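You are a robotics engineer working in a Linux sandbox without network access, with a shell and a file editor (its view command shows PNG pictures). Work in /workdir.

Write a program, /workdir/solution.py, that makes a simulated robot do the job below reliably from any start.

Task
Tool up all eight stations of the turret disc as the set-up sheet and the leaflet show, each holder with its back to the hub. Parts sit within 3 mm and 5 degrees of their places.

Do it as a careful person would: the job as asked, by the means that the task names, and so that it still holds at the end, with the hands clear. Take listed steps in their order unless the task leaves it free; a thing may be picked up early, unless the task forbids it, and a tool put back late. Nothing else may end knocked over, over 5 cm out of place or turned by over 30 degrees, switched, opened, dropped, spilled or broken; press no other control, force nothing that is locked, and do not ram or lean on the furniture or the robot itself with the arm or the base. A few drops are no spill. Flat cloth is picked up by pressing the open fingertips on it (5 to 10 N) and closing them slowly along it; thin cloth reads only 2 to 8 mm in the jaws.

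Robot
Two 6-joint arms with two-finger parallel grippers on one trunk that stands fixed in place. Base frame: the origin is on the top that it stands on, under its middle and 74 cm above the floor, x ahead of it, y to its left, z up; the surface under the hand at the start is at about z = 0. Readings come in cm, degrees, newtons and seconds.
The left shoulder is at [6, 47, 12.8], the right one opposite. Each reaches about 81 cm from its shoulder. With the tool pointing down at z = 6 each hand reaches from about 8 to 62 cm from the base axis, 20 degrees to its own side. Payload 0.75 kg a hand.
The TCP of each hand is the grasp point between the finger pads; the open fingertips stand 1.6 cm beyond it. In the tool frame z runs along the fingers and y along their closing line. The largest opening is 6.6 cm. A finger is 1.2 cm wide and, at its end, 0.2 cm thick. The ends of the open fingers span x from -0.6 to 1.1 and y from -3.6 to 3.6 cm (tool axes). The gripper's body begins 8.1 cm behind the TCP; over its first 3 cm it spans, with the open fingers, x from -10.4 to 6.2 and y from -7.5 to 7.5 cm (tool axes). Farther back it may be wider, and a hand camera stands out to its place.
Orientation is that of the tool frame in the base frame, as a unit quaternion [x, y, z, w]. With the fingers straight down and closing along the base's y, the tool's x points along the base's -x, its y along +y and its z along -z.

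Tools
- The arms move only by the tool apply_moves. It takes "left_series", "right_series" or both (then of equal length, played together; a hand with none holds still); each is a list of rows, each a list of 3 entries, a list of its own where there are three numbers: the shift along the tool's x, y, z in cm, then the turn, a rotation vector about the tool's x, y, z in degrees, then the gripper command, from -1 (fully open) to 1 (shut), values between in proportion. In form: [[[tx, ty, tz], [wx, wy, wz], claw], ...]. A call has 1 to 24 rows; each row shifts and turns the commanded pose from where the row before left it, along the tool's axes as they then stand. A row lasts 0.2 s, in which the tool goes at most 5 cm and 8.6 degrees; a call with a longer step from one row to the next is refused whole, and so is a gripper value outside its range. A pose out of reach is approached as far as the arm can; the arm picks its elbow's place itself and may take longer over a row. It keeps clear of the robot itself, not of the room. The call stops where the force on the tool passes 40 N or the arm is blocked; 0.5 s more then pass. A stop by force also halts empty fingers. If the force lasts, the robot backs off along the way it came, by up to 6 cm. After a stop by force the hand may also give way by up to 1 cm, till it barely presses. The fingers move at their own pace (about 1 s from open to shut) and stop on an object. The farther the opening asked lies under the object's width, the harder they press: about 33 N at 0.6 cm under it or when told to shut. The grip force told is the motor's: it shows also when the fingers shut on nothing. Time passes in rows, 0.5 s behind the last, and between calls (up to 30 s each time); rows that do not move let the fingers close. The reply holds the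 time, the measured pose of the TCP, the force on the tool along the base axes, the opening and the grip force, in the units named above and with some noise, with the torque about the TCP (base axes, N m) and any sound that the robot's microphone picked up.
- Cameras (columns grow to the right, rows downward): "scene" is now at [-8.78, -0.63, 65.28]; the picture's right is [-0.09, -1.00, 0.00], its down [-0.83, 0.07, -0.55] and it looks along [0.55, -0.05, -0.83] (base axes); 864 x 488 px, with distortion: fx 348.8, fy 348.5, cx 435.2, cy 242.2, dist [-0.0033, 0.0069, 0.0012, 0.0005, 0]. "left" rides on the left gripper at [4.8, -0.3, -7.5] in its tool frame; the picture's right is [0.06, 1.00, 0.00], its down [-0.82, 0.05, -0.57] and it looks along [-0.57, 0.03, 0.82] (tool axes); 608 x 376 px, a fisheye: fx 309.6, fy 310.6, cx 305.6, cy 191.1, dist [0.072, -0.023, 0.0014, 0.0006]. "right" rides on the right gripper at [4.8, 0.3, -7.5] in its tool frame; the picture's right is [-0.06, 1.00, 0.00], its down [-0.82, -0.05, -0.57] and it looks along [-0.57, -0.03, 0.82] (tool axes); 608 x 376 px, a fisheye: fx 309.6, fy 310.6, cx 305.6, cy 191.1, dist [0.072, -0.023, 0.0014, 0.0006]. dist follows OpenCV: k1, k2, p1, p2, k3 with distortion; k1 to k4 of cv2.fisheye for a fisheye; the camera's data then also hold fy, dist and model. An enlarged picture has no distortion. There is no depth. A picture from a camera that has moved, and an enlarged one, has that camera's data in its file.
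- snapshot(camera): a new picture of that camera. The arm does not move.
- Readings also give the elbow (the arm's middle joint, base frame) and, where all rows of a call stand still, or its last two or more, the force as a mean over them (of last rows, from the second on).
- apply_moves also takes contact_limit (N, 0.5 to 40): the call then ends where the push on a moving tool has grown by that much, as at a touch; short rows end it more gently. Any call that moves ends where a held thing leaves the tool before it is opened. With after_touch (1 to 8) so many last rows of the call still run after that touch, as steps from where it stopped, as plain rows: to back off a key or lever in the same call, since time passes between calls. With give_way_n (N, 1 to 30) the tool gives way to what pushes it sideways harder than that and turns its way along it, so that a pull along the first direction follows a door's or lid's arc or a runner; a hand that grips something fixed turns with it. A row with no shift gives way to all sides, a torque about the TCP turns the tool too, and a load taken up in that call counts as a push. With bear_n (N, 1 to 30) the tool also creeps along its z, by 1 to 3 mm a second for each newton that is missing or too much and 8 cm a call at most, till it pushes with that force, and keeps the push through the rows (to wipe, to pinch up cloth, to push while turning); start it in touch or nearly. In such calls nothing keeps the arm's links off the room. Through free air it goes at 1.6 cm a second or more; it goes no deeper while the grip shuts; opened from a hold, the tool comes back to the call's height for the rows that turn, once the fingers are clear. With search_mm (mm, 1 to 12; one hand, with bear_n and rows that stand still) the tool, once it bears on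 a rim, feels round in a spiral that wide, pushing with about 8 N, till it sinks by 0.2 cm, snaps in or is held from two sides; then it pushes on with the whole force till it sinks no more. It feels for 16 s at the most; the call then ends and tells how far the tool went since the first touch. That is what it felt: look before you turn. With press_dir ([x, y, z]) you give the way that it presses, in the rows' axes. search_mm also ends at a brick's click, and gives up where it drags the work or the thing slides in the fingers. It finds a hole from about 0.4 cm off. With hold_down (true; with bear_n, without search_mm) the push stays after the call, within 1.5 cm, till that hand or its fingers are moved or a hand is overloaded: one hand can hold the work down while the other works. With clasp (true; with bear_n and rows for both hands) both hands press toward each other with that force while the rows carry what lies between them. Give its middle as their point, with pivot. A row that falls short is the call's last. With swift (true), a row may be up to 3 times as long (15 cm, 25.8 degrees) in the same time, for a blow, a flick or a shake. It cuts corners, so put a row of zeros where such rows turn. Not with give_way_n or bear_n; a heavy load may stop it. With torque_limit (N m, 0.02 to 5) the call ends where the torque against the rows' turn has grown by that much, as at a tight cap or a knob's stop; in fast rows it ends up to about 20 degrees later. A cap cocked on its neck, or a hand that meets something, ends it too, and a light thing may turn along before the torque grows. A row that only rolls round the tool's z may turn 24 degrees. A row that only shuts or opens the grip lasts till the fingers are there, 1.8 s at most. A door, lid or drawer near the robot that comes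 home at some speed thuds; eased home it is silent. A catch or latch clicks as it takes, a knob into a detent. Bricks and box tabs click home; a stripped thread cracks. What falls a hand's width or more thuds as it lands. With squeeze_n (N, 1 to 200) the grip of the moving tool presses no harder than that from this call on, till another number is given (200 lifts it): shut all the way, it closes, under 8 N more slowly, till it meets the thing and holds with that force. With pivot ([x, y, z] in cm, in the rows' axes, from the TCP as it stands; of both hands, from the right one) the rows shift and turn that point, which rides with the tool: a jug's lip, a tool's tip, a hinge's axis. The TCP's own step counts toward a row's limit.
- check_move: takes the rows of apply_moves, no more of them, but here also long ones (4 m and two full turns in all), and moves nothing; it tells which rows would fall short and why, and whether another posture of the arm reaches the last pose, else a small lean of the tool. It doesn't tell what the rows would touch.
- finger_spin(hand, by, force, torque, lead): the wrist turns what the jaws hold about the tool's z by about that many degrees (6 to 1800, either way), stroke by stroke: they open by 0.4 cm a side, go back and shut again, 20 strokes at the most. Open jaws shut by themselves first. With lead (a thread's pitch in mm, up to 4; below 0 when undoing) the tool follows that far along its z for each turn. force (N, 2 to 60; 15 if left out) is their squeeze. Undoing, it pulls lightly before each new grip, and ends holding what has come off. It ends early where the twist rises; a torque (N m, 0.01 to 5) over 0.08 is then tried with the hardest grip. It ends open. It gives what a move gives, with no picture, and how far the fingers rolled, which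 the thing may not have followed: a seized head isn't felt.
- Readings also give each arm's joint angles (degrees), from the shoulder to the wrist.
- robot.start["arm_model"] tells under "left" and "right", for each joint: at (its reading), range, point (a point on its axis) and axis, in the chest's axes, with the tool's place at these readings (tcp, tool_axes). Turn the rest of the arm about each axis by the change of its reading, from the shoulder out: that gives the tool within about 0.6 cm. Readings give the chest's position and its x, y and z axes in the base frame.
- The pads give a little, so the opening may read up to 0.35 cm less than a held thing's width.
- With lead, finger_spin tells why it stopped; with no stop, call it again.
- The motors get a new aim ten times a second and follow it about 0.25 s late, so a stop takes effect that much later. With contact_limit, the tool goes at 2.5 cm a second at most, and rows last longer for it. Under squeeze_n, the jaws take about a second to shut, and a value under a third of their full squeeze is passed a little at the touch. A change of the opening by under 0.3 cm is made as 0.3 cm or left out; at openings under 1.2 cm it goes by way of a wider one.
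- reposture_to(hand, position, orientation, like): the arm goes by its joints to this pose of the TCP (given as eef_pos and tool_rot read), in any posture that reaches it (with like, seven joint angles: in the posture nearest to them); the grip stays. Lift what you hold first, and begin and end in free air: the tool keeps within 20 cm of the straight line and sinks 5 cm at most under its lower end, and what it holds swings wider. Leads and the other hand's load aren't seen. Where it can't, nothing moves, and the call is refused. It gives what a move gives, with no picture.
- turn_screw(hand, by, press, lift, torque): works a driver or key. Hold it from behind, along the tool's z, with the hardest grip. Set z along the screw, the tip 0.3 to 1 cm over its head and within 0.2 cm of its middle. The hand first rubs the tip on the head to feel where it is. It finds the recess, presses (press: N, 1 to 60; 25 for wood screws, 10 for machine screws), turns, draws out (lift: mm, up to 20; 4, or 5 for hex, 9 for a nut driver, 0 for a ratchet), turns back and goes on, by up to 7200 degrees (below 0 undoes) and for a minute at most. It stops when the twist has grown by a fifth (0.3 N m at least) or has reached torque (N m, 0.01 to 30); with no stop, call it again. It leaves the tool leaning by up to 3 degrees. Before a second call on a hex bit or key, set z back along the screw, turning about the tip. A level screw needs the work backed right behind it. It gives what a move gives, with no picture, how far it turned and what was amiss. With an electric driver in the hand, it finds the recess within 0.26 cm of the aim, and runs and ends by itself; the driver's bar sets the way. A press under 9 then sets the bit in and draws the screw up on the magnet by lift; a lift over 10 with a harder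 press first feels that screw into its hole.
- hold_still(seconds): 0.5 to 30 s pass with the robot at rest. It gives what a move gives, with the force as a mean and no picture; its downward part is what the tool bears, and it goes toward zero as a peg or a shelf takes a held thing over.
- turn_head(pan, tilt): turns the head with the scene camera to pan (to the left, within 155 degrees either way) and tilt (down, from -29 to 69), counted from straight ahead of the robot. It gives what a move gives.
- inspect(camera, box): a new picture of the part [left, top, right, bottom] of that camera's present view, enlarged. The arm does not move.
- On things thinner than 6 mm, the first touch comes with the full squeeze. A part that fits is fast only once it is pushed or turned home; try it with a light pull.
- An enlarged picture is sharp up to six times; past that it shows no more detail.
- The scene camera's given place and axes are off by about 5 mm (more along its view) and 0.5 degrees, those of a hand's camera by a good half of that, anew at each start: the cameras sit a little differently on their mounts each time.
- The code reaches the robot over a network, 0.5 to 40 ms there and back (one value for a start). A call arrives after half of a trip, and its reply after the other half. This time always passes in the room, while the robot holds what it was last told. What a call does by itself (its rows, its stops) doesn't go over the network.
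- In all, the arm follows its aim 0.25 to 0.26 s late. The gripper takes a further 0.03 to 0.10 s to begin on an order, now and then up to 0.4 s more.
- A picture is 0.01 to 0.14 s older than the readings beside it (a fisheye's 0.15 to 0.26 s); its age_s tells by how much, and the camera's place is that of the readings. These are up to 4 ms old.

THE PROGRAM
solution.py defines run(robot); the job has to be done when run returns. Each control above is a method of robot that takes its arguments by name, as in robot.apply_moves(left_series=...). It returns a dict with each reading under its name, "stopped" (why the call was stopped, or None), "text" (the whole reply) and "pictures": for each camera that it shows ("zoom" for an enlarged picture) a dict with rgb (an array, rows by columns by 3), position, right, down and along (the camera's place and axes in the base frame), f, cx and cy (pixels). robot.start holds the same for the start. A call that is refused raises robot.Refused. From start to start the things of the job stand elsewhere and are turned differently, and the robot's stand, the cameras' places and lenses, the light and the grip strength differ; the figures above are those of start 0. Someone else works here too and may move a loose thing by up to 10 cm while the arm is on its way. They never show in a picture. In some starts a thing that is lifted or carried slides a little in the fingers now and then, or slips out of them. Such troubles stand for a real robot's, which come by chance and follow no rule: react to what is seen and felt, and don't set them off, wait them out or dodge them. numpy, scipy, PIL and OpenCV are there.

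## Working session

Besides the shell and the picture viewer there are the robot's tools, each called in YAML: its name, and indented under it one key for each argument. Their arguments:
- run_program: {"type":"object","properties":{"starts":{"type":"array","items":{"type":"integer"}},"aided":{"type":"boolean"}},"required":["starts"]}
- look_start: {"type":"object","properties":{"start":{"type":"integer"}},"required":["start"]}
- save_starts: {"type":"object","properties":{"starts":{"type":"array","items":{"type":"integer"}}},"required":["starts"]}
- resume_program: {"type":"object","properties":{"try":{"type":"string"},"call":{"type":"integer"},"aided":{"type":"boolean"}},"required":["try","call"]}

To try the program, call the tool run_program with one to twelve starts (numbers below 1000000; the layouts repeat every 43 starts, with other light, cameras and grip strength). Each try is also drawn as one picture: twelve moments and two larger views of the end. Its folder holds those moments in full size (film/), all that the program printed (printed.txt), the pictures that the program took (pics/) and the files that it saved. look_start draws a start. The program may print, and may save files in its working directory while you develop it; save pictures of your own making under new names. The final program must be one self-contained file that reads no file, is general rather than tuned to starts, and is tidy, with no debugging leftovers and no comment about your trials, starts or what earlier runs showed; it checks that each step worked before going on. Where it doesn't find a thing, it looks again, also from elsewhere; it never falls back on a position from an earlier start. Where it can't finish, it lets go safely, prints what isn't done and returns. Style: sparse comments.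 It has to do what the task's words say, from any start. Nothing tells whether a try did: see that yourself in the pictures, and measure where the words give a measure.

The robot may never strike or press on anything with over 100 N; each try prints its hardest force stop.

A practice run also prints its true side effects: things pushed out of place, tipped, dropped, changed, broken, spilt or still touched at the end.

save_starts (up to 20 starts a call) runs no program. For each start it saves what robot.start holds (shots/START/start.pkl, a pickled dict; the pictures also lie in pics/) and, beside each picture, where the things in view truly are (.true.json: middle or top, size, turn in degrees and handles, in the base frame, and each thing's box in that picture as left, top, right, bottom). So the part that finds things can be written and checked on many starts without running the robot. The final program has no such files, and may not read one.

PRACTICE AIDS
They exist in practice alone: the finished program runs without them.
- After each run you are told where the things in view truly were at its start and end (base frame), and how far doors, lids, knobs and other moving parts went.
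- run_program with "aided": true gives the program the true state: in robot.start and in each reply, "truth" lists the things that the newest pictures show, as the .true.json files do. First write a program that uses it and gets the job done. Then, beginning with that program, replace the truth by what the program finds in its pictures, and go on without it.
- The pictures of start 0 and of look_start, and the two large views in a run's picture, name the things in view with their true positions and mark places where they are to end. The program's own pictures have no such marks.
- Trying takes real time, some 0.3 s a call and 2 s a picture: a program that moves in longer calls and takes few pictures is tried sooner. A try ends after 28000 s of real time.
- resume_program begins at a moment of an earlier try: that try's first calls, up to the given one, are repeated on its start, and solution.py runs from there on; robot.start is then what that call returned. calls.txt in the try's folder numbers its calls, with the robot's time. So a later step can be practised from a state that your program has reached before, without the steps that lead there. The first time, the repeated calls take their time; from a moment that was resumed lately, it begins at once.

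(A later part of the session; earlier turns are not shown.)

```bash
cd /workdir && cat src/d_vision.py src/e_cell.py
```

```text
# ---------------------------------------------------------------- pictures

class View:
    """A hand camera's undistorted picture, with the place it was taken from."""

    def __init__(self, picture, arm, q, distance):
        self.rgb, self.f, self.centre = picture["rgb"], picture["f"], np.array([picture["cx"], picture["cy"]])
        self.size = np.array(self.rgb.shape[1::-1])
        self.arm, self.q, self.gap, self.others = arm, q, arm.gap, []
        self.grain = max(1, self.f / distance / 15)  # tolerances in pixels grow by this in close views
        self.place()
        dbg.view(self, picture)

    def place(self):
        self.T = self.arm.camera(self.q)
        self.own = self.arm.bodies(self.q, self.gap)
        self.own[0] = Thing(fingers_shape(round(self.gap * 10) / 10), self.own[0].T)

    def log(self):
        return cv2.GaussianBlur(4000 * np.log(self.rgb + np.float32(25)), (0, 0), 0.8).astype(np.uint16)

    def edge_maps(self):
        """For eight directions, at a smaller size: how surely an edge across that direction lies nearby."""
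        k = 0.5 / self.grain
        small = cv2.resize(self.log.astype(np.float32) / 100, None, fx=k, fy=k, interpolation=cv2.INTER_AREA)
        gx, gy = cv2.Sobel(small, -1, 1, 0) / 8, cv2.Sobel(small, -1, 0, 1) / 8
        xx, xy, yy = (gx * gx).mean(2), (gx * gy).mean(2), (gy * gy).mean(2)
        size, angle = np.sqrt(xx + yy), np.arctan2(2 * xy, xx - yy)
        strength = size ** 2 / (size ** 2 + 1.5 ** 2)
        maps = [strength * np.cos(angle - k * np.pi / 4).clip(0) ** 2 for k in range(8)]
        return np.array([255 * cv2.GaussianBlur(cv2.dilate(m, np.ones((3, 3))), (0, 0), 1) for m in maps], np.uint8)

    def tones(self):
        """Each pixel's redness, blueness and brightness."""
        r, g, b = np.log(cv2.GaussianBlur(self.rgb.astype(np.float32), (0, 0), 1) + 6).transpose(2, 0, 1)
        return np.dstack([r - g, b - g, (r + g + b) / 3])

    def hues(self):
        red, blue, light = (self.tones() - self.arm.table_tone).transpose(2, 0, 1)
        cool = blue - red / 2
        tests = [(red > 0.3) & (red > -1.2 * blue), blue < -0.22, (cool > 0.35) & (light > -1), (cool > 0.06) | (light < -1.5)]
        return np.select(tests, [RED, BRASS, BLUE, STEEL], TABLE).astype(np.uint8)

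    def pixels(self, P):
        return P[..., :2] / np.maximum(P[..., 2:], 0.5) * self.f + self.centre

    def project(self, P):
        return self.pixels(move(inv(self.T), P))

    def visible(self, P, things=()):
        u, eye = self.project(P), self.T[:3, 3]
        seen = ((u > 3) & (u < self.size - 4)).all(1)
        if not seen.any():
            return seen
        mid = P[seen].mean(0)
        ray, spread = mid - eye, norm(P[seen] - mid, axis=1).max()
        for thing, grow in [(t, 0.2) for t in self.own + self.others] + [(t, -0.02) for t in things]:
            c = move(thing.T, thing.shape.mid) - eye
            if norm(c - np.clip(c @ ray / (ray @ ray), 0, 1) * ray) < thing.shape.radius + spread + 0.3:
                back = inv(thing.T)
                seen[seen] = ~thing.shape.hides(move(back, eye), move(back, P[seen]), grow)
        return seen

    def edges(self, shape, T, things=()):
        """The shape's visible edge points, their pixels and their normals in the picture."""
        eye = move(inv(T), self.T[:3, 3])
        rows = shape.edges(eye)
        rows = rows[~shape.hides(eye, rows[:, 6:])]
        rows = rows[self.visible(move(T, rows[:, :3]), things)]
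        u = self.project(move(T, rows[:, :3]))
        t = unit(self.project(move(T, rows[:, :3] + 0.01 * rows[:, 3:6])) - u)
        n = np.c_[-t[:, 1], t[:, 0]]
        if len(u) > 1:
            # Two edges that nearly coincide would both claim the same line in the picture: the nearer one stays.
            away = norm(rows[:, :3] - eye, axis=1)
            spacing = self.f * shape.step / away.mean()
            i, j = cKDTree(u).query_pairs(0.6 * spacing + 3, output_type="ndarray").T
            double = ((np.abs((t[i] * t[j]).sum(1)) > 0.95) & (np.abs(((u[i] - u[j]) * n[i]).sum(1)) < 2 + self.grain)
                      & (norm(rows[i, :3] - rows[j, :3], axis=1) > 2.5 * shape.step))
            single = np.ones(len(u), bool)
            single[np.where(away[i] > away[j], i, j)[double]] = False
            rows, u, n = rows[single], u[single], n[single]
        return rows[:, :3], u, n

    def sample(self, image, P):
        u = self.project(P).round().astype(int).clip(0, self.size - 1)
        return image[u[..., 1], u[..., 0]]

    def scan(self, shape, T, offsets, things=(), most=160):
        """The summed edge evidence for the shape at T and each offset, and the number of points behind it."""
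        P, _, n = self.edges(shape, T, things)
        count = len(P)
        if count < 8:
            return np.zeros(len(offsets)), 0
        keep = np.linspace(0, count - 1, min(count, most)).astype(int)
        maps, back = self.edge_maps, inv(self.T)
        layer = np.round(np.arctan2(n[keep, 1], n[keep, 0]) * 8 / np.pi).astype(int) % 8
        P = move(back @ T, P[keep]).T.astype(np.float32)[:, None]
        x, y, z = P + (back[:3, :3] @ offsets.T).astype(np.float32)[..., None]
        f, cx, cy = np.float32(np.r_[self.f, self.centre + 0.5] * 0.5 / self.grain)
        scale = f / np.maximum(z, 0.5)
        col = (x * scale + cx).astype(np.int32).clip(0, maps.shape[2] - 1)
        row = (y * scale + cy).astype(np.int32).clip(0, maps.shape[1] - 1)
        return maps[layer, row, col].mean(1) * count / 255, count

    def probe(self, u, n, reach):
        """The offset of the likeliest edge along each normal, and its weight."""
        steps = np.arange(-reach - 2, reach + 3)
        t = np.c_[n[:, 1], -n[:, 0]]
        profile = 0
        for k in (-1.5, 0, 1.5):
            at = ((u + k * t)[:, None] + n[:, None] * steps[:, None]).astype(np.float32)
            profile = profile + cv2.remap(self.log, at, None, cv2.INTER_LINEAR, borderMode=cv2.BORDER_REPLICATE) / 300
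        slope = norm(profile[:, 2:] - profile[:, :-2], axis=2) / 2
        a, b, c = slope[:, :-2], slope[:, 1:-1], slope[:, 2:]
        weight = np.where((b > a) & (b >= c) & (b > 1), b / (b + 3), 0)
        best = np.arange(len(u)), (weight * np.exp(-0.5 * (steps[2:-2] / (0.6 * reach)) ** 2)).argmax(1)
        between = 0.5 * (a - c)[best] / np.minimum((a - 2 * b + c)[best], -1e-6)
        return steps[2:-2][best[1]] + between * (weight[best] > 0), weight[best]


class Fit:
    """A shape's pose refined on the edges in the views.

    It starts from T, which is trusted to within the spread: three shifts and three turns in the frame.
    """

    def __init__(self, views, shape, T, spread, things=(), frame=None, reaches=(12, 8, 5, 3)):
        frame = shift(move(T, shape.mid)) if frame is None else frame
        base, prior, d = inv(frame) @ T, np.diag(1 / np.square(spread)), np.zeros(6)
        self.T, self.score, self.count, self.worth, self.information = T, 0.0, 0, 0.0, 0 * prior
        for reach in reaches:
            found = []
            for view in views:
                P, u, n = view.edges(shape, frame @ twist(d) @ base, things)
                if len(P) >= 8:
                    slack = view.grain ** 0.6
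                    offset, weight = view.probe(u, n, round(reach * slack))
                    found.append((view, move(base, P), n / slack, ((u * n).sum(1) + offset) / slack, weight))
            if not found:
                return
            for step in range(3):
                scale, terms, D = max(0.7, reach / (2.5 + step)), [], twist(d)
                for view, P, n, goal, weight in found:
                    A, P = inv(view.T) @ frame, P @ D[:3, :3].T
                    C = move(A, P + d[:3])
                    slope = np.c_[n, -(n * C[:, :2]).sum(1) / C[:, 2]] / C[:, 2:] * view.f @ A[:3, :3]
                    terms.append(np.c_[slope, np.cross(P, slope), goal - (view.pixels(C) * n).sum(1), weight])
                terms = np.vstack(terms)
                J, miss, weight = terms[:, :6], terms[:, 6], terms[:, 7]
                w = 0.25 * weight / (1 + (miss / scale) ** 2) ** 2 / max(1, scale) ** 2
                self.information = J.T @ (J * w[:, None])
                d = d + np.linalg.solve(self.information + prior, J.T @ (w * miss) - prior @ d)
        self.T, self.count = frame @ twist(d) @ base, len(miss)
        self.score = float((weight * np.exp(-0.5 * (miss / 1.2) ** 2)).mean())
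        self.worth = self.count * shape.step * (self.score - 0.2)


def grid(span_x, span_y, step):
    x, y = (step * np.arange(-round(span / step), round(span / step) + 1) for span in (span_x, span_y))
    return np.array([[a, b, 0] for a in x for b in y])


def search(views, shape, poses, offsets, things=(), chance=0.3):
    """Each pose at its best offset, the best first, with its evidence beyond what chance would give."""
    found = []
    for T in poses:
        total = np.zeros(len(offsets))
        for view in views:
            evidence, count = view.scan(shape, T, offsets, things)
            total += evidence - chance * count
        found.append((total.max() * shape.step, shift(offsets[total.argmax()]) @ T))
    return sorted(found, key=lambda item: -item[0])


def refit(view, shape, T, guesses, offsets, spread, things, frame=None):
    """The best fit from T, the guesses and the offsets; the farther from T, the better it has to be."""
    def merit(fit):
        apart = norm(move(fit.T, shape.skin) - move(T, shape.skin), axis=1).max()
        return fit.worth * (1 - 0.2 * min(1, apart / 0.45) ** 2)

    fits = [Fit([view], shape, T, np.divide(spread, 5), things, frame, (7, 5, 3))]
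    fits += [Fit([view], shape, start, spread, things, frame)
             for _, start in [(0, T)] + search([view], shape, guesses, offsets, things)[:3]]
    return max(fits, key=merit)


# ---------------------------------------------------------------- the cell: moving about and finding the fixtures

LOOK_ABOVE_CENTRE = rad(22)
ROOM = 2.0  # kept on the way between places
FIXTURES = ("disc", "holder rack", "tool rack")


class Cell:
    def __init__(self, robot):
        self.robot, self.rng = robot, np.random.default_rng(0)
        self.arms = [Arm(robot, "left"), Arm(robot, "right")]
        self.fixed = {"post": Thing(HEAD_POST, pose())}
        self.fixed.update({arm.name: Thing(ARM_BASE, flat(*arm.shoulder[:2], 0)) for arm in self.arms})
        self.unknown = [Thing(block(12, 56, -62, 62, 0, 14), pose()), Thing(block(-2, 12, -35, 35, 0, 9), pose())]
        self.unknown += [Thing(STAND, flat(55, y, 0)) for y in (-42, 0, 42)]
        self.walls = [Thing(WALL, flat(0, y, 0)) for y in (-81, 81)]
        self.parts = [Part(kind) for kind, numbers in STEPS for _ in numbers]
        self.stacks = {number: [] for number in range(1, 9)}
        self.sightings = []

    def other(self, arm):
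        return self.arms[arm is self.arms[0]]

    def scene(self, but=()):
        """All that is known to stand on the table."""
        return list(self.fixed.values()) + [p for p in self.parts if p not in but and p.T is not None and not p.arm]

    def seat(self, number):
        stack = self.stacks[number]
        return stack[-1].T @ stack[-1].kind.mouth if stack else self.fixed["disc"].T @ station(number)

    def table_area(self):
        return self.fixed["disc"].T[:3, 3] - 6 * X, (32, 60)

    def on_table(self, P):
        return (np.abs(P - self.fixed["disc"].T[:3, 3])[:, :2] < [38, 62]).all(1)

    def top_at(self, place):
        for name, top in (("disc", DISC_TOP), ("holder rack", RACK_TOP), ("tool rack", RACK_TOP)):
            thing = self.fixed.get(name)
            if thing and thing.shape.distance(move(inv(thing.T), [[*place[:2], 3.2]]))[0] < 0:
                return top
        return 0.0

    def holes(self, kind):
        """Where such a part's frame lies in each of the racks' holes that take it."""
        holders, tools = self.fixed["holder rack"].T, self.fixed["tool rack"].T
        if kind.is_drill:
            return [move(tools, [x, y, 0.4 + kind.depth]) for x, y, radius in DRILL_HOLES
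                    if 0 < radius - kind.shank < 0.3]
        return [move(T, [x, y, RACK_TOP]) for T, holes in ((holders, HOLDER_HOLES), (tools, TOOL_HOLES))
                for x, y, radius in holes if 0.1 < radius - kind.shank < 0.3]

    def obstacles(self, arm, but=(), alone=False):
        things, other = self.scene(but) + self.unknown + self.walls, self.other(arm)
        if not alone:
            things += other.bodies()
            if other.load and other.load not in but:
                things.append(Thing(other.load.shape, other.tool() @ inv(other.grip)))
        return things

    # ------------------------------------------------------------ moving

    def route(self, arm, start, goal, things, gap, load):
        """Postures that lead from start to goal through free room, or None."""
        ends = np.array([start, goal])
        end_room, end_place = arm.clearance(ends, things, gap, load), arm.tool(ends)[:, :3, 3]

        def free(a, b):
            T = arm.tool(np.linspace(a, b, 5))
            sweep = norm(np.diff(move(T, [[0, 0, 4], [-10, 0, -12], [0, 7, -9]]), axis=0), axis=2).max(1).sum()
            q = np.linspace(a, b, int(sweep / 1.5) + 2)
            for some in (q[2::5], q):
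                if len(some):
                    away = norm(arm.tool(some)[:, None, :3, 3] - end_place, axis=2)
                    needed = (np.minimum(0.8 * end_room, end_room - 0.1) + 0.2 * away).min(1).clip(None, ROOM)
                    if (arm.clearance(some, things, gap, load) < needed).any():
                        return False
            return True

        def ways_out(q):
            yield q
            T = arm.tool(q)
            inward = unit((arm.shoulder - T[:3, 3]) * [1, 1, 0])
            for step in (3 * Z, 7 * Z, -6 * T[:3, 2], 7 * Z + 5 * inward, 13 * Z, 12 * Z + 10 * inward,
                         8 * Z - 8 * inward, 20 * Z + 8 * inward):
                via = arm.solve(shift(step) @ T)
                if not np.isnan(via[0]) and np.abs(via - q).max() < 1.2 and free(q, via):
                    yield via

        def length(path):
            return (np.abs(np.diff(path, axis=0)) * [3, 3, 2, 1, 1, 0.7]).max(1).sum()

        if free(start, goal):
            return [goal]
        outs, ins = list(ways_out(start)), list(ways_out(goal))
        for a, b in sorted(itertools.product(outs, ins), key=lambda via: length([start, *via, goal]))[1:30]:
            if free(a, b):
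                return [a, b, goal]
        for attempt in range(60):
            via = (start + goal) / 2 + self.rng.normal(size=6) * [0.4, 0.3, 0.3, 0.5, 0.4, 0.8] - [0, 0.4, 0, 0, 0, 0]
            via = via.clip(*arm.limits.T)
            a, b = outs[self.rng.integers(len(outs))], ins[self.rng.integers(len(ins))]
            if arm.clearance(via[None], things, gap, load)[0] > ROOM and free(a, via) and free(via, b):
                return [a, via, b, goal]
        return None

    def travel(self, arm, goal, but=()):
        load = arm.load and (arm.load.shape, arm.grip)
        path = self.route(arm, arm.q, goal, self.obstacles(arm, but), arm.gap, load)
        if path is None or not arm.allowed(path):
            dbg("   no way", arm.name, path is None, deg(arm.q).round(), deg(goal).round())
            return False
        arm.follow(path, 3.0 if load else 4.0)
        return True

    def park(self, arm):
        postures = [rad([waist * arm.side, -38, 105, 0, 75, 0]) for waist in (10, -10, 30)]
        return any(np.abs(q - arm.q).max() < 0.1 for q in postures) or any(self.travel(arm, q) for q in postures)

    def viewpoints(self, arm, targets, distance, tilt=(0, 40), heading=(-180, 180), count=600):
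        """Random postures that look at the targets, with the directions in which they look."""
        targets = np.atleast_2d(targets)[self.rng.integers(len(np.atleast_2d(targets)), size=count)]
        draw = [rad(self.rng.uniform(*limits, count)) for limits in (heading, tilt, (-180, 180))]
        R = rz(draw[0]) @ ry(np.pi - draw[1]) @ rz(draw[2])
        eye = targets - R[:, :, 2] * self.rng.uniform(*distance, (count, 1))
        q = arm.solve(pose(R @ rx(-LOOK_ABOVE_CENTRE), eye) @ inv(arm.mount))
        ok = ~np.isnan(q[:, 0])
        return q[ok], eye[ok], targets[ok]

    def go_and_look(self, arm, options, cost, radius, but=()):
        """Goes to the cheapest viewpoint that is free and has the target in sight."""
        q, eyes, targets = options
        cost = cost + 0.25 * (np.abs(q - arm.q) * [2, 2, 1.5, 1, 1, 1]).max(1)
        things, load = self.obstacles(arm), arm.load and (arm.load.shape, arm.grip)
        tries = 0
        for i in np.argsort(cost)[:120]:
            if arm.clearance(q[i:i + 1], things, arm.gap, load)[0] < ROOM + 0.3:
                continue
            if any(t.shape.hides(move(inv(t.T), eyes[i]), move(inv(t.T), targets[i:i + 1]))[0]
                   for t in self.scene(but) + self.other(arm).bodies()):
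                continue
            if self.travel(arm, q[i]):
                return self.look(arm, targets[i], radius)
            tries += 1
            if tries == 6:
                break
        raise Trouble(f"the {arm.name} arm finds no place to look from")

    def look(self, arm, target, radius):
        view = arm.look(target, radius)
        view.others = self.other(arm).bodies()
        return view

    # ------------------------------------------------------------ calibrating on the disc and the racks

    def sight(self, view, name, span=0.0, turns=(0,), heights=(0,)):
        """Looks for a fixture near where it is expected, and notes where the camera sees it."""
        thing = self.fixed[name]
        things = [part for part in self.scene() if isinstance(part, Part)]
        starts = [thing.T]
        if span:
            poses = [shift(z * Z) @ thing.T @ pose(rz(rad(a))) for a in turns for z in heights]
            starts = [T for _, T in search([view], thing.shape, poses, grid(span, span, 0.5), things)[:4]]
        spread = [2, 2, 2, 0.15, 0.15, 0.15] if span else [0.4, 0.4, 0.4, 0.02, 0.02, 0.02]
        reaches = (20, 14, 9, 5, 3, 3) if span else (9, 6, 4, 3)
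        fit = max((Fit([view], thing.shape, T, spread, things, view.T, reaches) for T in starts), key=lambda f: f.score)
        dbg("  sight", name, round(fit.score, 2), fit.count, untwist(inv(thing.T) @ fit.T).round(3))
        if fit.score < 0.3 or fit.count < 70:
            return None
        doubt = 4 * np.linalg.inv(fit.information + np.eye(6)) + np.diag(np.square([0.07] * 3 + [0.002] * 3))
        self.sightings.append((view.arm, view.q, name, inv(view.T) @ fit.T, np.linalg.cholesky(np.linalg.inv(doubt)).T))
        return fit.T

    def calibrate(self):
        """Fits both arms' errors and the fixtures' places to all sightings."""
        names = sorted({s[2] for s in self.sightings})
        groups = [[np.array(column) for column in zip(*((q, names.index(name), seen, root)
                                                        for a, q, name, seen, root in self.sightings if a is arm))]
                  for arm in self.arms]

        def places(x):
            x = x[42:].reshape(-1, 3)
            return pose(rz(x[:, 2]), x * [1, 1, 0])

        def misses(x):
            out = [x[:42] / np.tile(Arm.ERROR_SPREAD, 2)]
            for arm, error, group in zip(self.arms, (x[:21], x[21:42]), groups):
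                if group:
                    q, which, seen, root = group
                    d = untwist(inv(arm.camera(q, error)) @ places(x)[which] @ inv(seen))
                    r = (root @ d[..., None])[..., 0]
                    out.append((r / (1 + (r * r).sum(1, keepdims=True) / 20) ** 0.25).ravel())
            return np.concatenate(out)

        x = np.concatenate([arm.error for arm in self.arms]
                           + [[*self.fixed[n].T[:2, 3], yaw_of(self.fixed[n].T)] for n in names])
        x = least_squares(misses, x, method="lm", max_nfev=700).x
        self.arms[0].error, self.arms[1].error = x[:21], x[21:42]
        for name, T in zip(names, places(x)):
            self.fixed[name].T = T
        dbg("  cal rms", np.sqrt(np.mean(misses(x)[42:] ** 2)).round(2), x[42:].round(2))

    def face_station_one(self, view):
        """Turns the disc's frame so that its -x lies where the red triangle points."""
        disc = self.fixed["disc"]
        P = grid(1.8, 1.8, 0.1) + HUB_TOP * Z
        sides = np.roll(TRIANGLE, 1, 0) - TRIANGLE
        inside = (np.cross(sides[:, None], P - TRIANGLE[:, None])[..., 2] > 0).all(0)
        match = []
        for k in range(8):
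            c = view.sample(view.log, move(disc.T @ pose(rz(k * np.pi / 4)), P)) / 4000
            match.append(np.corrcoef(c[:, 0] - c[:, 2], inside)[0, 1])
        dbg("  triangle", np.round(match, 2))
        if not max(match) > 0.8:
            return False
        turned = pose(rz(np.argmax(match) * np.pi / 4))
        disc.T = disc.T @ turned
        self.sightings = [(a, q, n, seen @ turned if n == "disc" else seen, root) for a, q, n, seen, root in self.sightings]
        return True

    def study_disc(self, arm):
        """Looks at the disc from postures as unlike as can be, which brings out the arm's errors."""
        seen = []
        for _ in range(12):
            first = "disc" not in self.fixed
            target = np.array([34.0, 0, 9]) if first else move(self.fixed["disc"].T, 9 * Z)
            options = self.viewpoints(arm, target, (30, 38) if not seen else (23, 33), (0, 30 if not seen else 45))
            if seen:
                cost = -np.min([norm((options[0] - q) * [2, 2, 1.5, 1.3, 1.3, 0.7], axis=1) for q in seen], 0)
            else:
                cost = 2 * norm(unit(options[1] - target)[:, :2], axis=1)
            view = self.go_and_look(arm, options, cost, 30 if not seen else 18)
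            if first:
                self.fixed["disc"] = Thing(DISC, shift(target * [1, 1, 0]))
            if seen:
                T = self.sight(view, "disc", 6 if len(seen) < 3 else 3, range(-10, 11, 5), (-1.2, 0, 1.2))
            else:
                T = self.sight(view, "disc", 18 if first else 9, range(-20, 21, 5), (-3, -1.5, 0, 1.5, 3))
            if T is None:
                if first:
                    del self.fixed["disc"]
                continue
            if first:
                self.fixed["disc"].T = flat(*T[:2, 3], yaw_of(T))
            seen.append(view.q)
            self.calibrate()
            view.place()
            if len(seen) >= 5 and (arm is self.arms[1] or self.face_station_one(view)):
                return
        raise Trouble("the disc was not found")

    def find_rack(self, arm, name, shape, beside):
        guess = flat(*(self.fixed["disc"].T[:2, 3] + beside), 0)
        for attempt in range(4):
            target = move(guess, 9 * Z)
            options = self.viewpoints(arm, target, (24, 32), (0, 30))
            view = self.go_and_look(arm, options, self.rng.uniform(0, 0.3, len(options[0])), 20 + 3 * attempt)
            self.fixed[name] = Thing(shape, guess)
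            T = self.sight(view, name, 6 + 4 * attempt, range(-10 - 10 * attempt, 11 + 10 * attempt, 5))
            if T is not None:
                self.fixed[name].T = flat(*T[:2, 3], yaw_of(T))
                self.calibrate()
                return view
            del self.fixed[name]
        raise Trouble(f"the {name} was not found")

    def find_stand(self, arm, views):
        """Finds the leaflet's or the sheet's stand behind the rack, by the border of its paper."""
        x, y = self.fixed["disc"].T[:2, 3] + [28, 32 * arm.side]
        poses = [flat(x, y + dy, rad(yaw)) for yaw in range(-20, 21, 2) for dy in range(-16, 17, 8)]
        border = STAND.marks[:, :3]
        outward = 0.45 * unit(np.cross(STAND.marks[:, 3:6], [-26.5, 0, 9.65]))
        outward *= np.sign(((border - border.mean(0)) * outward).sum(1))[:, None]

        def contrast(T):
            inner, outer = move(T, border - outward), move(T, border + outward)
            seen = np.array([view.visible(inner, self.scene()) & view.visible(outer, self.scene()) for view in views])
            step = np.array([(view.sample(view.log, inner) / 480 - view.sample(view.log, outer) / 480).mean(1)
                             for view in views])
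            return ((step.clip(-1, 1) * seen).sum(0) / seen.sum(0).clip(1)).sum()

        for attempt in range(3):
            for heading in ((-35, -10), (10, 35)):
                options = self.viewpoints(arm, [50, 30 * arm.side, 15], (36, 46), (45, 70), heading, 1500)
                views.append(self.go_and_look(arm, options, self.rng.uniform(0, 0.2, len(options[0])), 44))
            found = search(views, STAND, poses, grid(9, 4, 0.4), self.scene(), 0.15)[:16]
            T = max(found, key=lambda item: item[0] + 1.5 * contrast(item[1]))[1]
            fit = Fit(views, STAND, T, [1, 1, 0.1, 0.005, 0.005, 0.05], self.scene(), reaches=(8, 5, 3))
            dbg("  stand", round(fit.score, 2), fit.count, round(contrast(fit.T)), fit.T[:2, 3], dbg.true("leaflet", "set-up sheet"))
            if fit.score > 0.22 and contrast(fit.T) > 15:
                self.fixed[arm.name + " stand"] = Thing(STAND, flat(*fit.T[:2, 3], yaw_of(fit.T)))
                return
        raise Trouble("a stand behind the racks was not found")

    def learn_table_tone(self, arm, views):
        P = self.table_spots() * [1, 1, 0] + 0.1 * Z
        arm.table_tone = np.median(np.vstack([view.sample(view.tones(), P[view.visible(P, self.scene())])
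                                              for view in views]), 0)

    def table_spots(self):
        """Points a little above the table and the fixtures, where a part may lie."""
        P = grid(27, 60, 3) + [29, 0, 2]
        for name, top in (("disc", HUB_TOP), ("holder rack", RACK_TOP), ("tool rack", RACK_TOP)):
            if name in self.fixed:
                thing = self.fixed[name]
                P[thing.shape.distance(move(inv(thing.T), P * [1, 1, 0] + 3.2 * Z)) < 0, 2] = top + 2
        for thing in self.fixed.values():
            P = P[thing.shape.distance(move(inv(thing.T), P)) > 0.8]
        return P

    def survey(self, arm, spots, views, most=9):
        """Adds views until each of the spots has been seen well twice."""
        def well(eyes):
            rays = spots - eyes[:, None]
            return (norm(rays, axis=2) < 44) & (unit(rays)[..., 2] < -0.55)

        def seen_in(view):
            return well(view.T[None, :3, 3])[0] & view.visible(spots, self.scene())

        times = sum((seen_in(view) * 1 for view in views), np.zeros(len(spots)))
        for _ in range(most):
            want = np.choose(times.clip(0, 2).astype(int), [3, 1, 0])
            if not want.any():
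                break
            q, eyes, targets = options = self.viewpoints(arm, spots[want > 0], (27, 36), (0, 42), count=1200)
            ahead = (unit(spots - eyes[:, None]) * unit(targets - eyes)[:, None]).sum(2) > np.cos(rad(27))
            gain = (ahead & well(eyes)) @ want
            if not len(gain) or gain.max() < 5:
                break
            try:
                view = self.go_and_look(arm, options, -2 * gain / gain.max(), 22)
            except Trouble:
                break
            views.append(view)
            times += seen_in(view)
            dbg("  survey", arm.name, gain.max(), np.bincount(times.clip(0, 2).astype(int)))
            for name in FIXTURES:
                if name in self.fixed and view.visible(move(self.fixed[name].T, [[0, 0, 8]]))[0]:
                    self.sight(view, name, 1.5)

    def set_up(self):
        """Calibrates both arms, finds the fixtures and returns views of the whole table."""
        for arm in self.arms:
            arm.sync()
            arm.jaws(1.0)
        self.park(self.arms[1])
        views = []
        for arm, rack in zip(self.arms, (("holder rack", HOLDER_RACK, (-2, 29)), ("tool rack", TOOL_RACK, (-3, -31)))):
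            self.study_disc(arm)
            self.walls = [Thing(WALL, flat(0, self.fixed["disc"].T[1, 3] + y, 0)) for y in (-91, 91)]
            own, spots = [self.find_rack(arm, *rack)], self.table_spots()
            self.survey(arm, spots[spots[:, 1] * arm.side >= 0], own)
            self.calibrate()
            for view in own:
                view.place()
            self.find_stand(arm, list(own))
            self.learn_table_tone(arm, own)
            self.park(arm)
            views += own
        for view in views:
            view.place()
        self.unknown = []
        return views
```

```bash
cd /workdir && cat src/f_finder.py src/g_planner.py
```

```text
# ---------------------------------------------------------------- finding the parts

SURE = 7.0  # the least worth of a match that is believed
Match = collections.namedtuple("Match", "worth kind T")


class Finder:
    """Finds parts in a set of views, by their colours and their edges."""

    def __init__(self, cell, views, but=()):
        self.cell, self.views, self.things = cell, views, cell.scene(but)
        self.racks = [cell.fixed["holder rack"], cell.fixed["tool rack"]]

    def votes(self, view, P, hue):
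        """1 where the view shows that hue, -1 where it shows bare table or rack, 0 where it can't tell."""
        votes = np.zeros(len(P))
        seen = view.visible(P, self.things)
        hues, eye = view.sample(view.hues, P[seen]), view.T[:3, 3]
        behind = eye + (P[seen] - eye) * (eye[2] - 0.1) / np.maximum(eye[2] - P[seen, 2:], 0.1)
        alike = [t for t in self.things if t not in self.racks and (t.kind.hue if isinstance(t, Part) else STEEL) == hue]
        plain = view.visible(behind, alike) & self.cell.on_table(behind) if len(behind) else True
        votes[seen] = 1.0 * ((hues == hue) & plain) - (hues <= BLUE)
        return votes

    def blobs(self, hue, centre, spans, most):
        """The places where the views agree on something of that hue."""
        P = grid(*spans, 0.7) + centre * [1, 1, 0]
        shape = [len(np.unique(P[:, axis])) for axis in (0, 1)]
        levels = []
        for z in (0.7, 1.7, 3.3, 5, 8.3):
            votes = np.array([self.votes(view, P + z * Z, hue) for view in self.views])
            total = (votes > 0).sum(0) ** 0.5 - (votes < 0).sum(0)
            levels.append(cv2.blur(total.clip(0).reshape(shape), (3, 3)).ravel())
        strength, found = np.max(levels, 0) + 0.2 * np.sum(levels, 0), []
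        while len(found) < most and strength.max() > 0.6:
            found.append(P[strength.argmax()])
            strength[norm(P - found[-1], axis=1) < 3.2] = 0
        return found

    def possible(self, kind, T):
        """Whether the part stays out of the table and the fixtures, but for its shank."""
        P = kind.shape.skin
        P = move(T, P[P[:, 2] > 0.8] if T[2, 2] > 0.9 else P)
        return P[:, 2].min() > -0.8 and all(t.shape.distance(move(inv(t.T), P)).min() > -0.9 for t in self.cell.fixed.values())

    def judge(self, kind, place):
        """The best views of the place, the things near it, and a function that fits and rates a part there."""
        P = grid(2, 2, 1) + place
        clear = np.array([view.visible(P, self.things).mean() / norm(view.T[:3, 3] - place) for view in self.views])
        views = [self.views[i] for i in np.argsort(-clear)[:3] if clear[i] > 0.3 * clear.max()]
        near = [t for t in self.things if t.shape.distance(move(inv(t.T), place[None]), 30)[0] < 25]
        patches = []
        for view in views:
            eye = view.T[:3, 3]
            ray = unit(place - eye)
            across = unit(np.cross(ray, view.T[:3, 1]))
            P = place + grid(6, 6, 0.3) @ [across, np.cross(ray, across), ray]
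            votes = self.votes(view, P, kind.hue)
            votes = np.maximum(2 * votes, 0.5 * votes) if kind.is_drill else votes  # drills are thin, and they mirror
            patches.append((eye, eye + 2 * (P[votes != 0] - eye), votes[votes != 0] * 0.09))

        def rate(T, spread):
            fit = Fit(views, kind.shape, T, spread, near, reaches=(7, 5, 3))
            back = inv(fit.T)
            area = sum(votes @ kind.shape.hides(move(back, eye), move(back, P)) for eye, P, votes in patches)
            worth = (0.5 * area + fit.worth) / max(1, len(views)) ** 0.5
            return Match(worth if self.possible(kind, fit.T) else 0, kind, fit.T)

        return views, near, rate

    def match(self, kind, place):
        """The likeliest pose of such a part near the place."""
        views, near, rate = self.judge(kind, place * [1, 1, 0] + (self.cell.top_at(place) + 3) * Z)
        if not views:
            return Match(0, kind, None)
        tops = {self.cell.top_at(place + step) for step in grid(2, 2, 2)}
        poses = [shift(place * [1, 1, 0] + z * Z) @ T for z in tops for T in kind.rests]
        starts = search(views, kind.shape, poses, grid(2.4, 2.4, 0.3), near)[:10]
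        holes = [hole for hole in self.cell.holes(kind) if norm((hole - place)[:2]) < 4]
        poses = [pose(rz(rad(yaw)), hole) for hole in holes for yaw in range(0, 360, 360 if kind.is_round else 10)]
        starts += search(views, kind.shape, poses, grid(0.3, 0.3, 0.3), near)[:4]
        level = best_match(rate(T, [0.4, 0.4, 0.15, 0.03, 0.03, 0.15]) for _, T in starts)
        about = shift(move(level.T, kind.shape.mid))
        poses = [about @ twist([0, 0, z, *rad(tilt) * rz(rad(way))[:, 0]]) @ inv(about) @ level.T
                 for z in (-0.4, 0.3, 1) for tilt in (8, 20) for way in range(0, 360, 45)]
        starts = search(views, kind.shape, poses, grid(1.2, 1.2, 0.3), near)[:3] + [(0, level.T)]
        leaning = best_match(rate(T, [0.4] * 3 + [0.15] * 3) for _, T in starts)
        best = leaning if 0.9 * leaning.worth > level.worth else level
        dbg("    match", kind.name, place[:2], len(views), round(best.worth, 1), describe(kind, best.T))
        return best

    def rated(self, kind, T):
        place = move(T, kind.shape.mid)
        place[2] = max(place[2], self.cell.top_at(place) + 1)
        return self.judge(kind, place)[2](T, [0.2, 0.2, 0.1, 0.02, 0.02, 0.03])

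    def accept(self, matches, wanted, least):
        """Takes matches for the wanted kinds, the best first; what one explains can't bear out another."""
        found = []
        while matches and best_match(matches).worth > least:
            best = best_match(matches)
            found.append(best)
            wanted.remove(best.kind)
            self.things.append(Part(best.kind, best.T))
            matches = [match for match in matches if match.worth > least and match.kind in wanted and match is not best
                       and clearance(match.kind.shape, match.T[None], best.kind.shape, best.T)[0] > -0.4]
            matches = [self.rated(match.kind, match.T) if norm((match.T - best.T)[:3, 3]) < 11 else match
                       for match in matches]
        return found

    def parts(self, kinds, centre, spans):
        """Up to one match for each entry of kinds."""
        wanted, matches = list(kinds), []
        found = self.accept([self.rated(kind, shift(hole)) for kind in kinds if kind.is_drill
                             for hole in self.cell.holes(kind) if (np.abs(hole - centre)[:2] < spans).all()], wanted, 2.5)
        for hue in (STEEL, RED, BRASS):
            alike = [kind for kind in wanted if kind.hue == hue]
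            for place in self.blobs(hue, centre, spans, 2 * len(alike) + 3) if alike else []:
                matches += [self.match(kind, place) for kind in dict.fromkeys(alike)]
        return found + self.accept(matches, wanted, SURE)


def best_match(matches):
    return max(matches, key=lambda match: match.worth)


def describe(kind, T):
    return f"at {move(T, kind.shape.mid).round(1)}, leaning {deg(np.arccos(T[2, 2])):.0f}, turned {deg(yaw_of(T)):.0f}"


# ---------------------------------------------------------------- choosing grasps

APPROACH, LIFT = 4.5, 4.6
HOVER = 1.5  # of a shank's end over its hole
WIDE, NARROW = 1.7, 0.9  # by how much the jaws open beyond the part
TIGHT = 0.25  # the least room for a hand at a part
PASSING_COST, PARKING_COST, NO_PLAN = 3.0, 4.0, 100.0

# A part at T in the arm's grip, which is that one of its kind's grasps; the hand comes or goes with that opening.
Hold = collections.namedtuple("Hold", "cost arm number grip width T opening")
Meeting = collections.namedtuple("Meeting", "q hold")
# From the first hold the part goes to the meeting, if there is one, or else into one of the goal's places.
Plan = collections.namedtuple("Plan", "cost first meeting goal")


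def strain(arm, q, weight):
    """The cost of postures: near a limit, a stretched elbow, a straight wrist, a hard-worked shoulder; inf for NaN."""
    spare = np.minimum(q - arm.limits[:, 0], arm.limits[:, 1] - q).min(-1)
    effort = (gravity(q) + gravity(q, 0, 0, 1.45 * weight, HAND))[..., 1]
    cost = (((rad(55) - q[..., 2]).clip(0) / rad(25)) ** 2 + ((rad(32) - q[..., 4]).clip(0) / rad(20)) ** 2
            + ((rad(5) - spare).clip(0) / rad(4)) ** 2 + 0.6 * (effort - 11.5).clip(0) ** 2)
    for failed in arm.failed:
        cost = cost + 4 * (np.abs(q - failed).max(-1) < rad(6))
    return np.where(spare > rad(0.7), cost, np.inf)


def access(arm, poses, grasps, weight, things, way_out, spares, tight=TIGHT):
    """The cost of each grasp on a part at each of the poses, from free air and back; and the opening to use."""
    tools = poses[:, None] @ grasps.grips
    lean = np.arccos(-tools[..., 2, 2].clip(-1, 1))
    costs, openings = np.full(lean.shape, np.inf), np.zeros(lean.shape)
    i, j = np.nonzero(lean < rad(80))
    tools, widths = tools[i, j], grasps.widths[j]
    q, back, out = (arm.solve(T) for T in (tools, tools @ shift(-APPROACH * Z), shift(way_out) @ tools))
    sight = np.arccos(unit(tools[:, :3, :3] @ arm.mount[:3, 3])[:, 2])
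    cost = (grasps.costs[j] + strain(arm, q, weight) + 0.3 * (strain(arm, back, 0) + strain(arm, out, weight))
            + 0.5 * (lean[i, j] / rad(45)) ** 2 + 0.3 * (sight / rad(60)) ** 2)
    smooth = np.isfinite(cost) & (np.maximum(np.abs(back - q), np.abs(out - q)).max(-1) < 0.6)
    for width, spare in itertools.product(set(widths), spares):
        k = np.nonzero(smooth & (widths == width) & (costs[i, j] > cost + 0.6))[0]
        room = np.full(len(k), FAR)
        for goal, share, gap in ((q, 0, width + spare), (back, 0.4, width + spare), (back, 1, width + spare),
                                 (out, 0.4, width), (out, 1, width)):
            if len(k):
                room = np.minimum(room, arm.clearance(q[k] + share * (goal - q)[k], things, gap))
                k, room = k[room > tight], room[room > tight]
        total = cost[k] + 2.5 * (0.9 - room).clip(0) + 0.7 * (spares[0] - spare)
        better = total < costs[i[k], j[k]]
        k = k[better]
        costs[i[k], j[k]], openings[i[k], j[k]] = total[better], width + spare
    return costs, openings


class Goal:
    """Places into which a part may be put, and what each grasp costs there. station: None for the racks' holes."""

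    def __init__(self, cell, part, places, station=None):
        self.cell, self.part, self.station = cell, part, station
        self.poses = (np.reshape(places, (-1, 1, 4, 4)) @ part.kind.spins).reshape(-1, 4, 4)
        self.costs = {arm: self.access(arm, self.poses, part.kind.grasps) for arm in cell.arms}
        self.onward = np.zeros(len(self.poses))

    def access(self, arm, poses, grasps, tight=TIGHT):
        kind, things = self.part.kind, self.cell.obstacles(arm, [self.part], alone=True)
        return access(arm, shift(0.25 * Z) @ poses, grasps, kind.weight, things, (kind.depth + HOVER) * Z, (NARROW,), tight)[0]

    def as_held(self, arm, poses):
        return self.access(arm, poses, Grasps(arm.grip[None], np.array([arm.width]), np.zeros(1)), 0.05)[:, 0]

    def to_go(self):
        return {arm: (costs + self.onward[:, None]).min(0, initial=np.inf) for arm, costs in self.costs.items()}

    def best_for(self, arm):
        """The cost and the pose of the best place for the part as that arm holds it."""
        costs = self.as_held(arm, self.poses) + self.onward
        return (costs.min(), self.poses[costs.argmin()]) if len(costs) else (np.inf, None)

    def leading_to(self, goal):
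        """Counts these places as stops on the way to the other goal."""
        to_go, spins = goal.to_go(), len(self.part.kind.spins)
        onward = np.min([(costs + to_go[arm]).min(1) for arm, costs in self.costs.items()], 0)
        self.onward = PARKING_COST + onward.reshape(-1, spins).min(1).repeat(spins)
        return self


class Planner:
    def __init__(self, cell):
        self.cell = cell

    def way_out(self, part):
        """Straight up, unless something hangs over the part."""
        things = self.cell.scene([part])
        ways = [Z] + [unit(Z + slope * rz(rad(a))[:, 0]) for slope in (0.5, 1.2, 3) for a in range(0, 360, 30)]
        poses = shift(np.array(ways)[:, None] * np.linspace(0, LIFT, 8)[:, None]) @ part.T
        room = np.min([clearance(part.shape, poses.reshape(-1, 4, 4), t.shape, t.T) for t in things], 0).reshape(-1, 8)
        if room[0, 0] < -0.7:
            return LIFT * Z
        margin = (room[:, 1:].min(1) - min(0.25, room[0, 0] - 0.1)).clip(None, 0)
        return LIFT * ways[margin.argmax()]

    def picks(self, part):
        """The holds that can be had on the part, the cheapest first."""
        if part.arm:
            return [Hold(0, part.arm, None, part.arm.grip, part.arm.width, None, None)]
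        grasps, poses, way_out, holds = part.kind.grasps, part.T @ part.kind.spins, self.way_out(part), []
        for arm in self.cell.arms:
            things = self.cell.obstacles(arm, [part], alone=True)
            costs, openings = access(arm, poses, grasps, part.kind.weight, things, way_out, (WIDE, NARROW))
            holds += [Hold(costs[i, j], arm, j, grasps.grips[j], grasps.widths[j], poses[i], openings[i, j])
                      for j, i in enumerate(costs.argmin(0)) if costs[i, j] < np.inf]
        return sorted(holds, key=lambda hold: hold.cost)

    def parking(self, part):
        """The racks' free holes that take the part."""
        others = [p for p in self.cell.parts if p is not part and p.T is not None and not p.arm]
        yaws = range(0, 360, 360 if part.kind.is_round else 30)
        places = np.array([pose(rz(rad(yaw)), hole) for hole in self.cell.holes(part.kind) for yaw in yaws])
        room = np.min([clearance(part.shape, places, p.shape, p.T) for p in others], 0)
        return Goal(self.cell, part, places[room > 0.8])

    @staticmethod
    def partners(kind, grip, width, wanted):
        """The wanted grasps that another hand can take beside this one: their numbers, grips and room."""
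        found = []
        for other in set(kind.grasps.widths[wanted]):
            numbers = np.nonzero(wanted & (kind.grasps.widths == other))[0]
            grips = (kind.spins[::2, None] @ kind.grasps.grips[numbers]).reshape(-1, 4, 4)
            numbers = np.tile(numbers, len(kind.spins[::2]))
            room = np.where(grips[:, :3, 2] @ grip[:3, 2] < 0.5, FAR, 0)
            for coming, going, spare, own_spare in ((0, 0, 1.2, 0), (0, 0, 0, NARROW), (2, 0, 1.2, 0), (0, 2, 0, NARROW)):
                ok = room > 0.35
                room[ok] = np.minimum(room[ok], clearance(gripper_shape(other + spare), grips[ok] @ shift(-coming * Z),
                                                          gripper_shape(width + own_spare), grip @ shift(-going * Z)))
            found += [entry for entry in zip(numbers, grips, room) if entry[2] > 0.35]
        return found

    @functools.lru_cache(None)
    def meeting_places(self, arm):
        rng, count = self.cell.rng, 12000
        places = rng.uniform([12, -16, 11], [38, 16, 26], (count, 3))
        tools = pose(Rotation.from_quat(rng.normal(size=(count, 4))).as_matrix(), places)
        q = arm.solve(tools)
        over_disc = (15 - norm(places[:, :2] - self.cell.fixed["disc"].T[:2, 3], axis=1)).clip(0, 5)
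        cost = strain(arm, q, 7) + 0.06 * (places[:, 2] - 11) + 0.08 * over_disc
        q, cost = q[cost < 2], cost[cost < 2]
        free = arm.clearance(q, self.cell.obstacles(arm, alone=True), 4.0) > ROOM
        return q[free], cost[free]

    def meeting(self, kind, hold, number, grip):
        """Where the hold's arm can offer the part so that the other one takes it with that grip."""
        giver, taker, width = hold.arm, self.cell.other(hold.arm), kind.grasps.widths[number]
        q, cost = self.meeting_places(giver)
        parts = giver.tool(q) @ inv(hold.grip)
        at, back = taker.solve(parts @ grip), taker.solve(parts @ grip @ shift(-APPROACH * Z))
        cost = cost + strain(taker, at, 7) + 0.3 * strain(taker, back, 0)
        cost = np.where(np.abs(at - back).max(1) < 0.5, cost, np.inf)
        for i in np.argsort(cost)[:12]:
            if cost[i] > 4:
                break
            away = giver.solve(giver.tool(q[i]) @ shift(-APPROACH * Z))
            if not np.abs(away - q[i]).max() < 0.5:
                continue
            rooms = (giver.clearance(np.array([q[i], away]), self.cell.obstacles(giver, alone=True), hold.width,
                                     (kind.shape, hold.grip)),
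                     taker.clearance(np.array([at[i], back[i]]),
                                     self.cell.obstacles(taker, alone=True) + giver.bodies(q[i])[1:], width + 1.2))
            if np.min(rooms) > ROOM:
                return Meeting(q[i], Hold(cost[i], taker, number, grip, width, parts[i], width + 1.2))
        return None

    def by_passing(self, kind, holds, to_go, best):
        """The best plan, or a cheaper one whose second step passes the part to the other hand."""
        for hold in holds:
            rest = hold.cost + PASSING_COST + to_go[self.cell.other(hold.arm)]
            options = [(rest[number] + 2 * max(0, 1 - room), number, grip) for number, grip, room
                       in self.partners(kind, hold.grip, hold.width, rest < best.cost - 0.6)]
            for cost, number, grip in sorted(options, key=lambda option: option[0])[:8]:
                meeting = self.meeting(kind, hold, number, grip) if cost < best.cost - 0.6 else None
                if meeting and cost + meeting.hold.cost < best.cost:
                    best = Plan(cost + meeting.hold.cost, hold, meeting, None)
        return best

    def by_passing_twice(self, kind, holds, to_go, best):
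        before = {}
        for arm, costs in to_go.items():
            least = before[self.cell.other(arm)] = np.full(len(costs), np.inf)
            for last in np.argsort(costs)[:6]:
                cost = costs[last] + PASSING_COST + 1 + kind.grasps.costs
                for number, _, room in self.partners(kind, kind.grasps.grips[last], kind.grasps.widths[last], cost < least):
                    least[number] = min(least[number], cost[number] + 2 * max(0, 1 - room))
        return self.by_passing(kind, holds[:20], before, best)

    def toward(self, part, holds, goal, best):
        to_go = goal.to_go()
        for hold in holds:
            cost = goal.best_for(hold.arm)[0] if part.arm else hold.cost + to_go[hold.arm][hold.number]
            if cost < best.cost:
                best = Plan(cost, hold, None, goal)
        return self.by_passing(part.kind, holds, to_go, best)

    def plan(self, part, holds, goal):
        """How to get the part from one of the holds to the goal: directly, from hand to hand, or by way of a rack."""
        best = self.toward(part, holds, goal, Plan(NO_PLAN, None, None, None))
        if holds and best.cost > 3 * PASSING_COST:
            best = self.by_passing_twice(part.kind, holds, goal.to_go(), best)
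        if holds and best.cost > 3 * PARKING_COST and goal.station:
            best = self.toward(part, holds, self.parking(part).leading_to(goal), best)
        return best

    def choose(self, parts, seats):
        """The part and the station to deal with first, in the cheapest allotment of the parts to the seats."""
        holds = {part: self.picks(part) for part in parts}
        goals = {number: Goal(self.cell, parts[0], seat, number) for number, seat in seats.items()}
        costs = {(part, number): self.plan(part, holds[part], goals[number]).cost for part in parts for number in seats}
        dbg("  costs", list(seats), [[round(float(costs[p, n]), 1) for n in seats] for p in parts])
        pairs = min((list(zip(parts, numbers)) for numbers in itertools.permutations(seats, len(parts))),
                    key=lambda pairs: sum(map(costs.get, pairs)))
        return min(pairs, key=lambda pair: (not pair[0].arm, costs[pair]))
```

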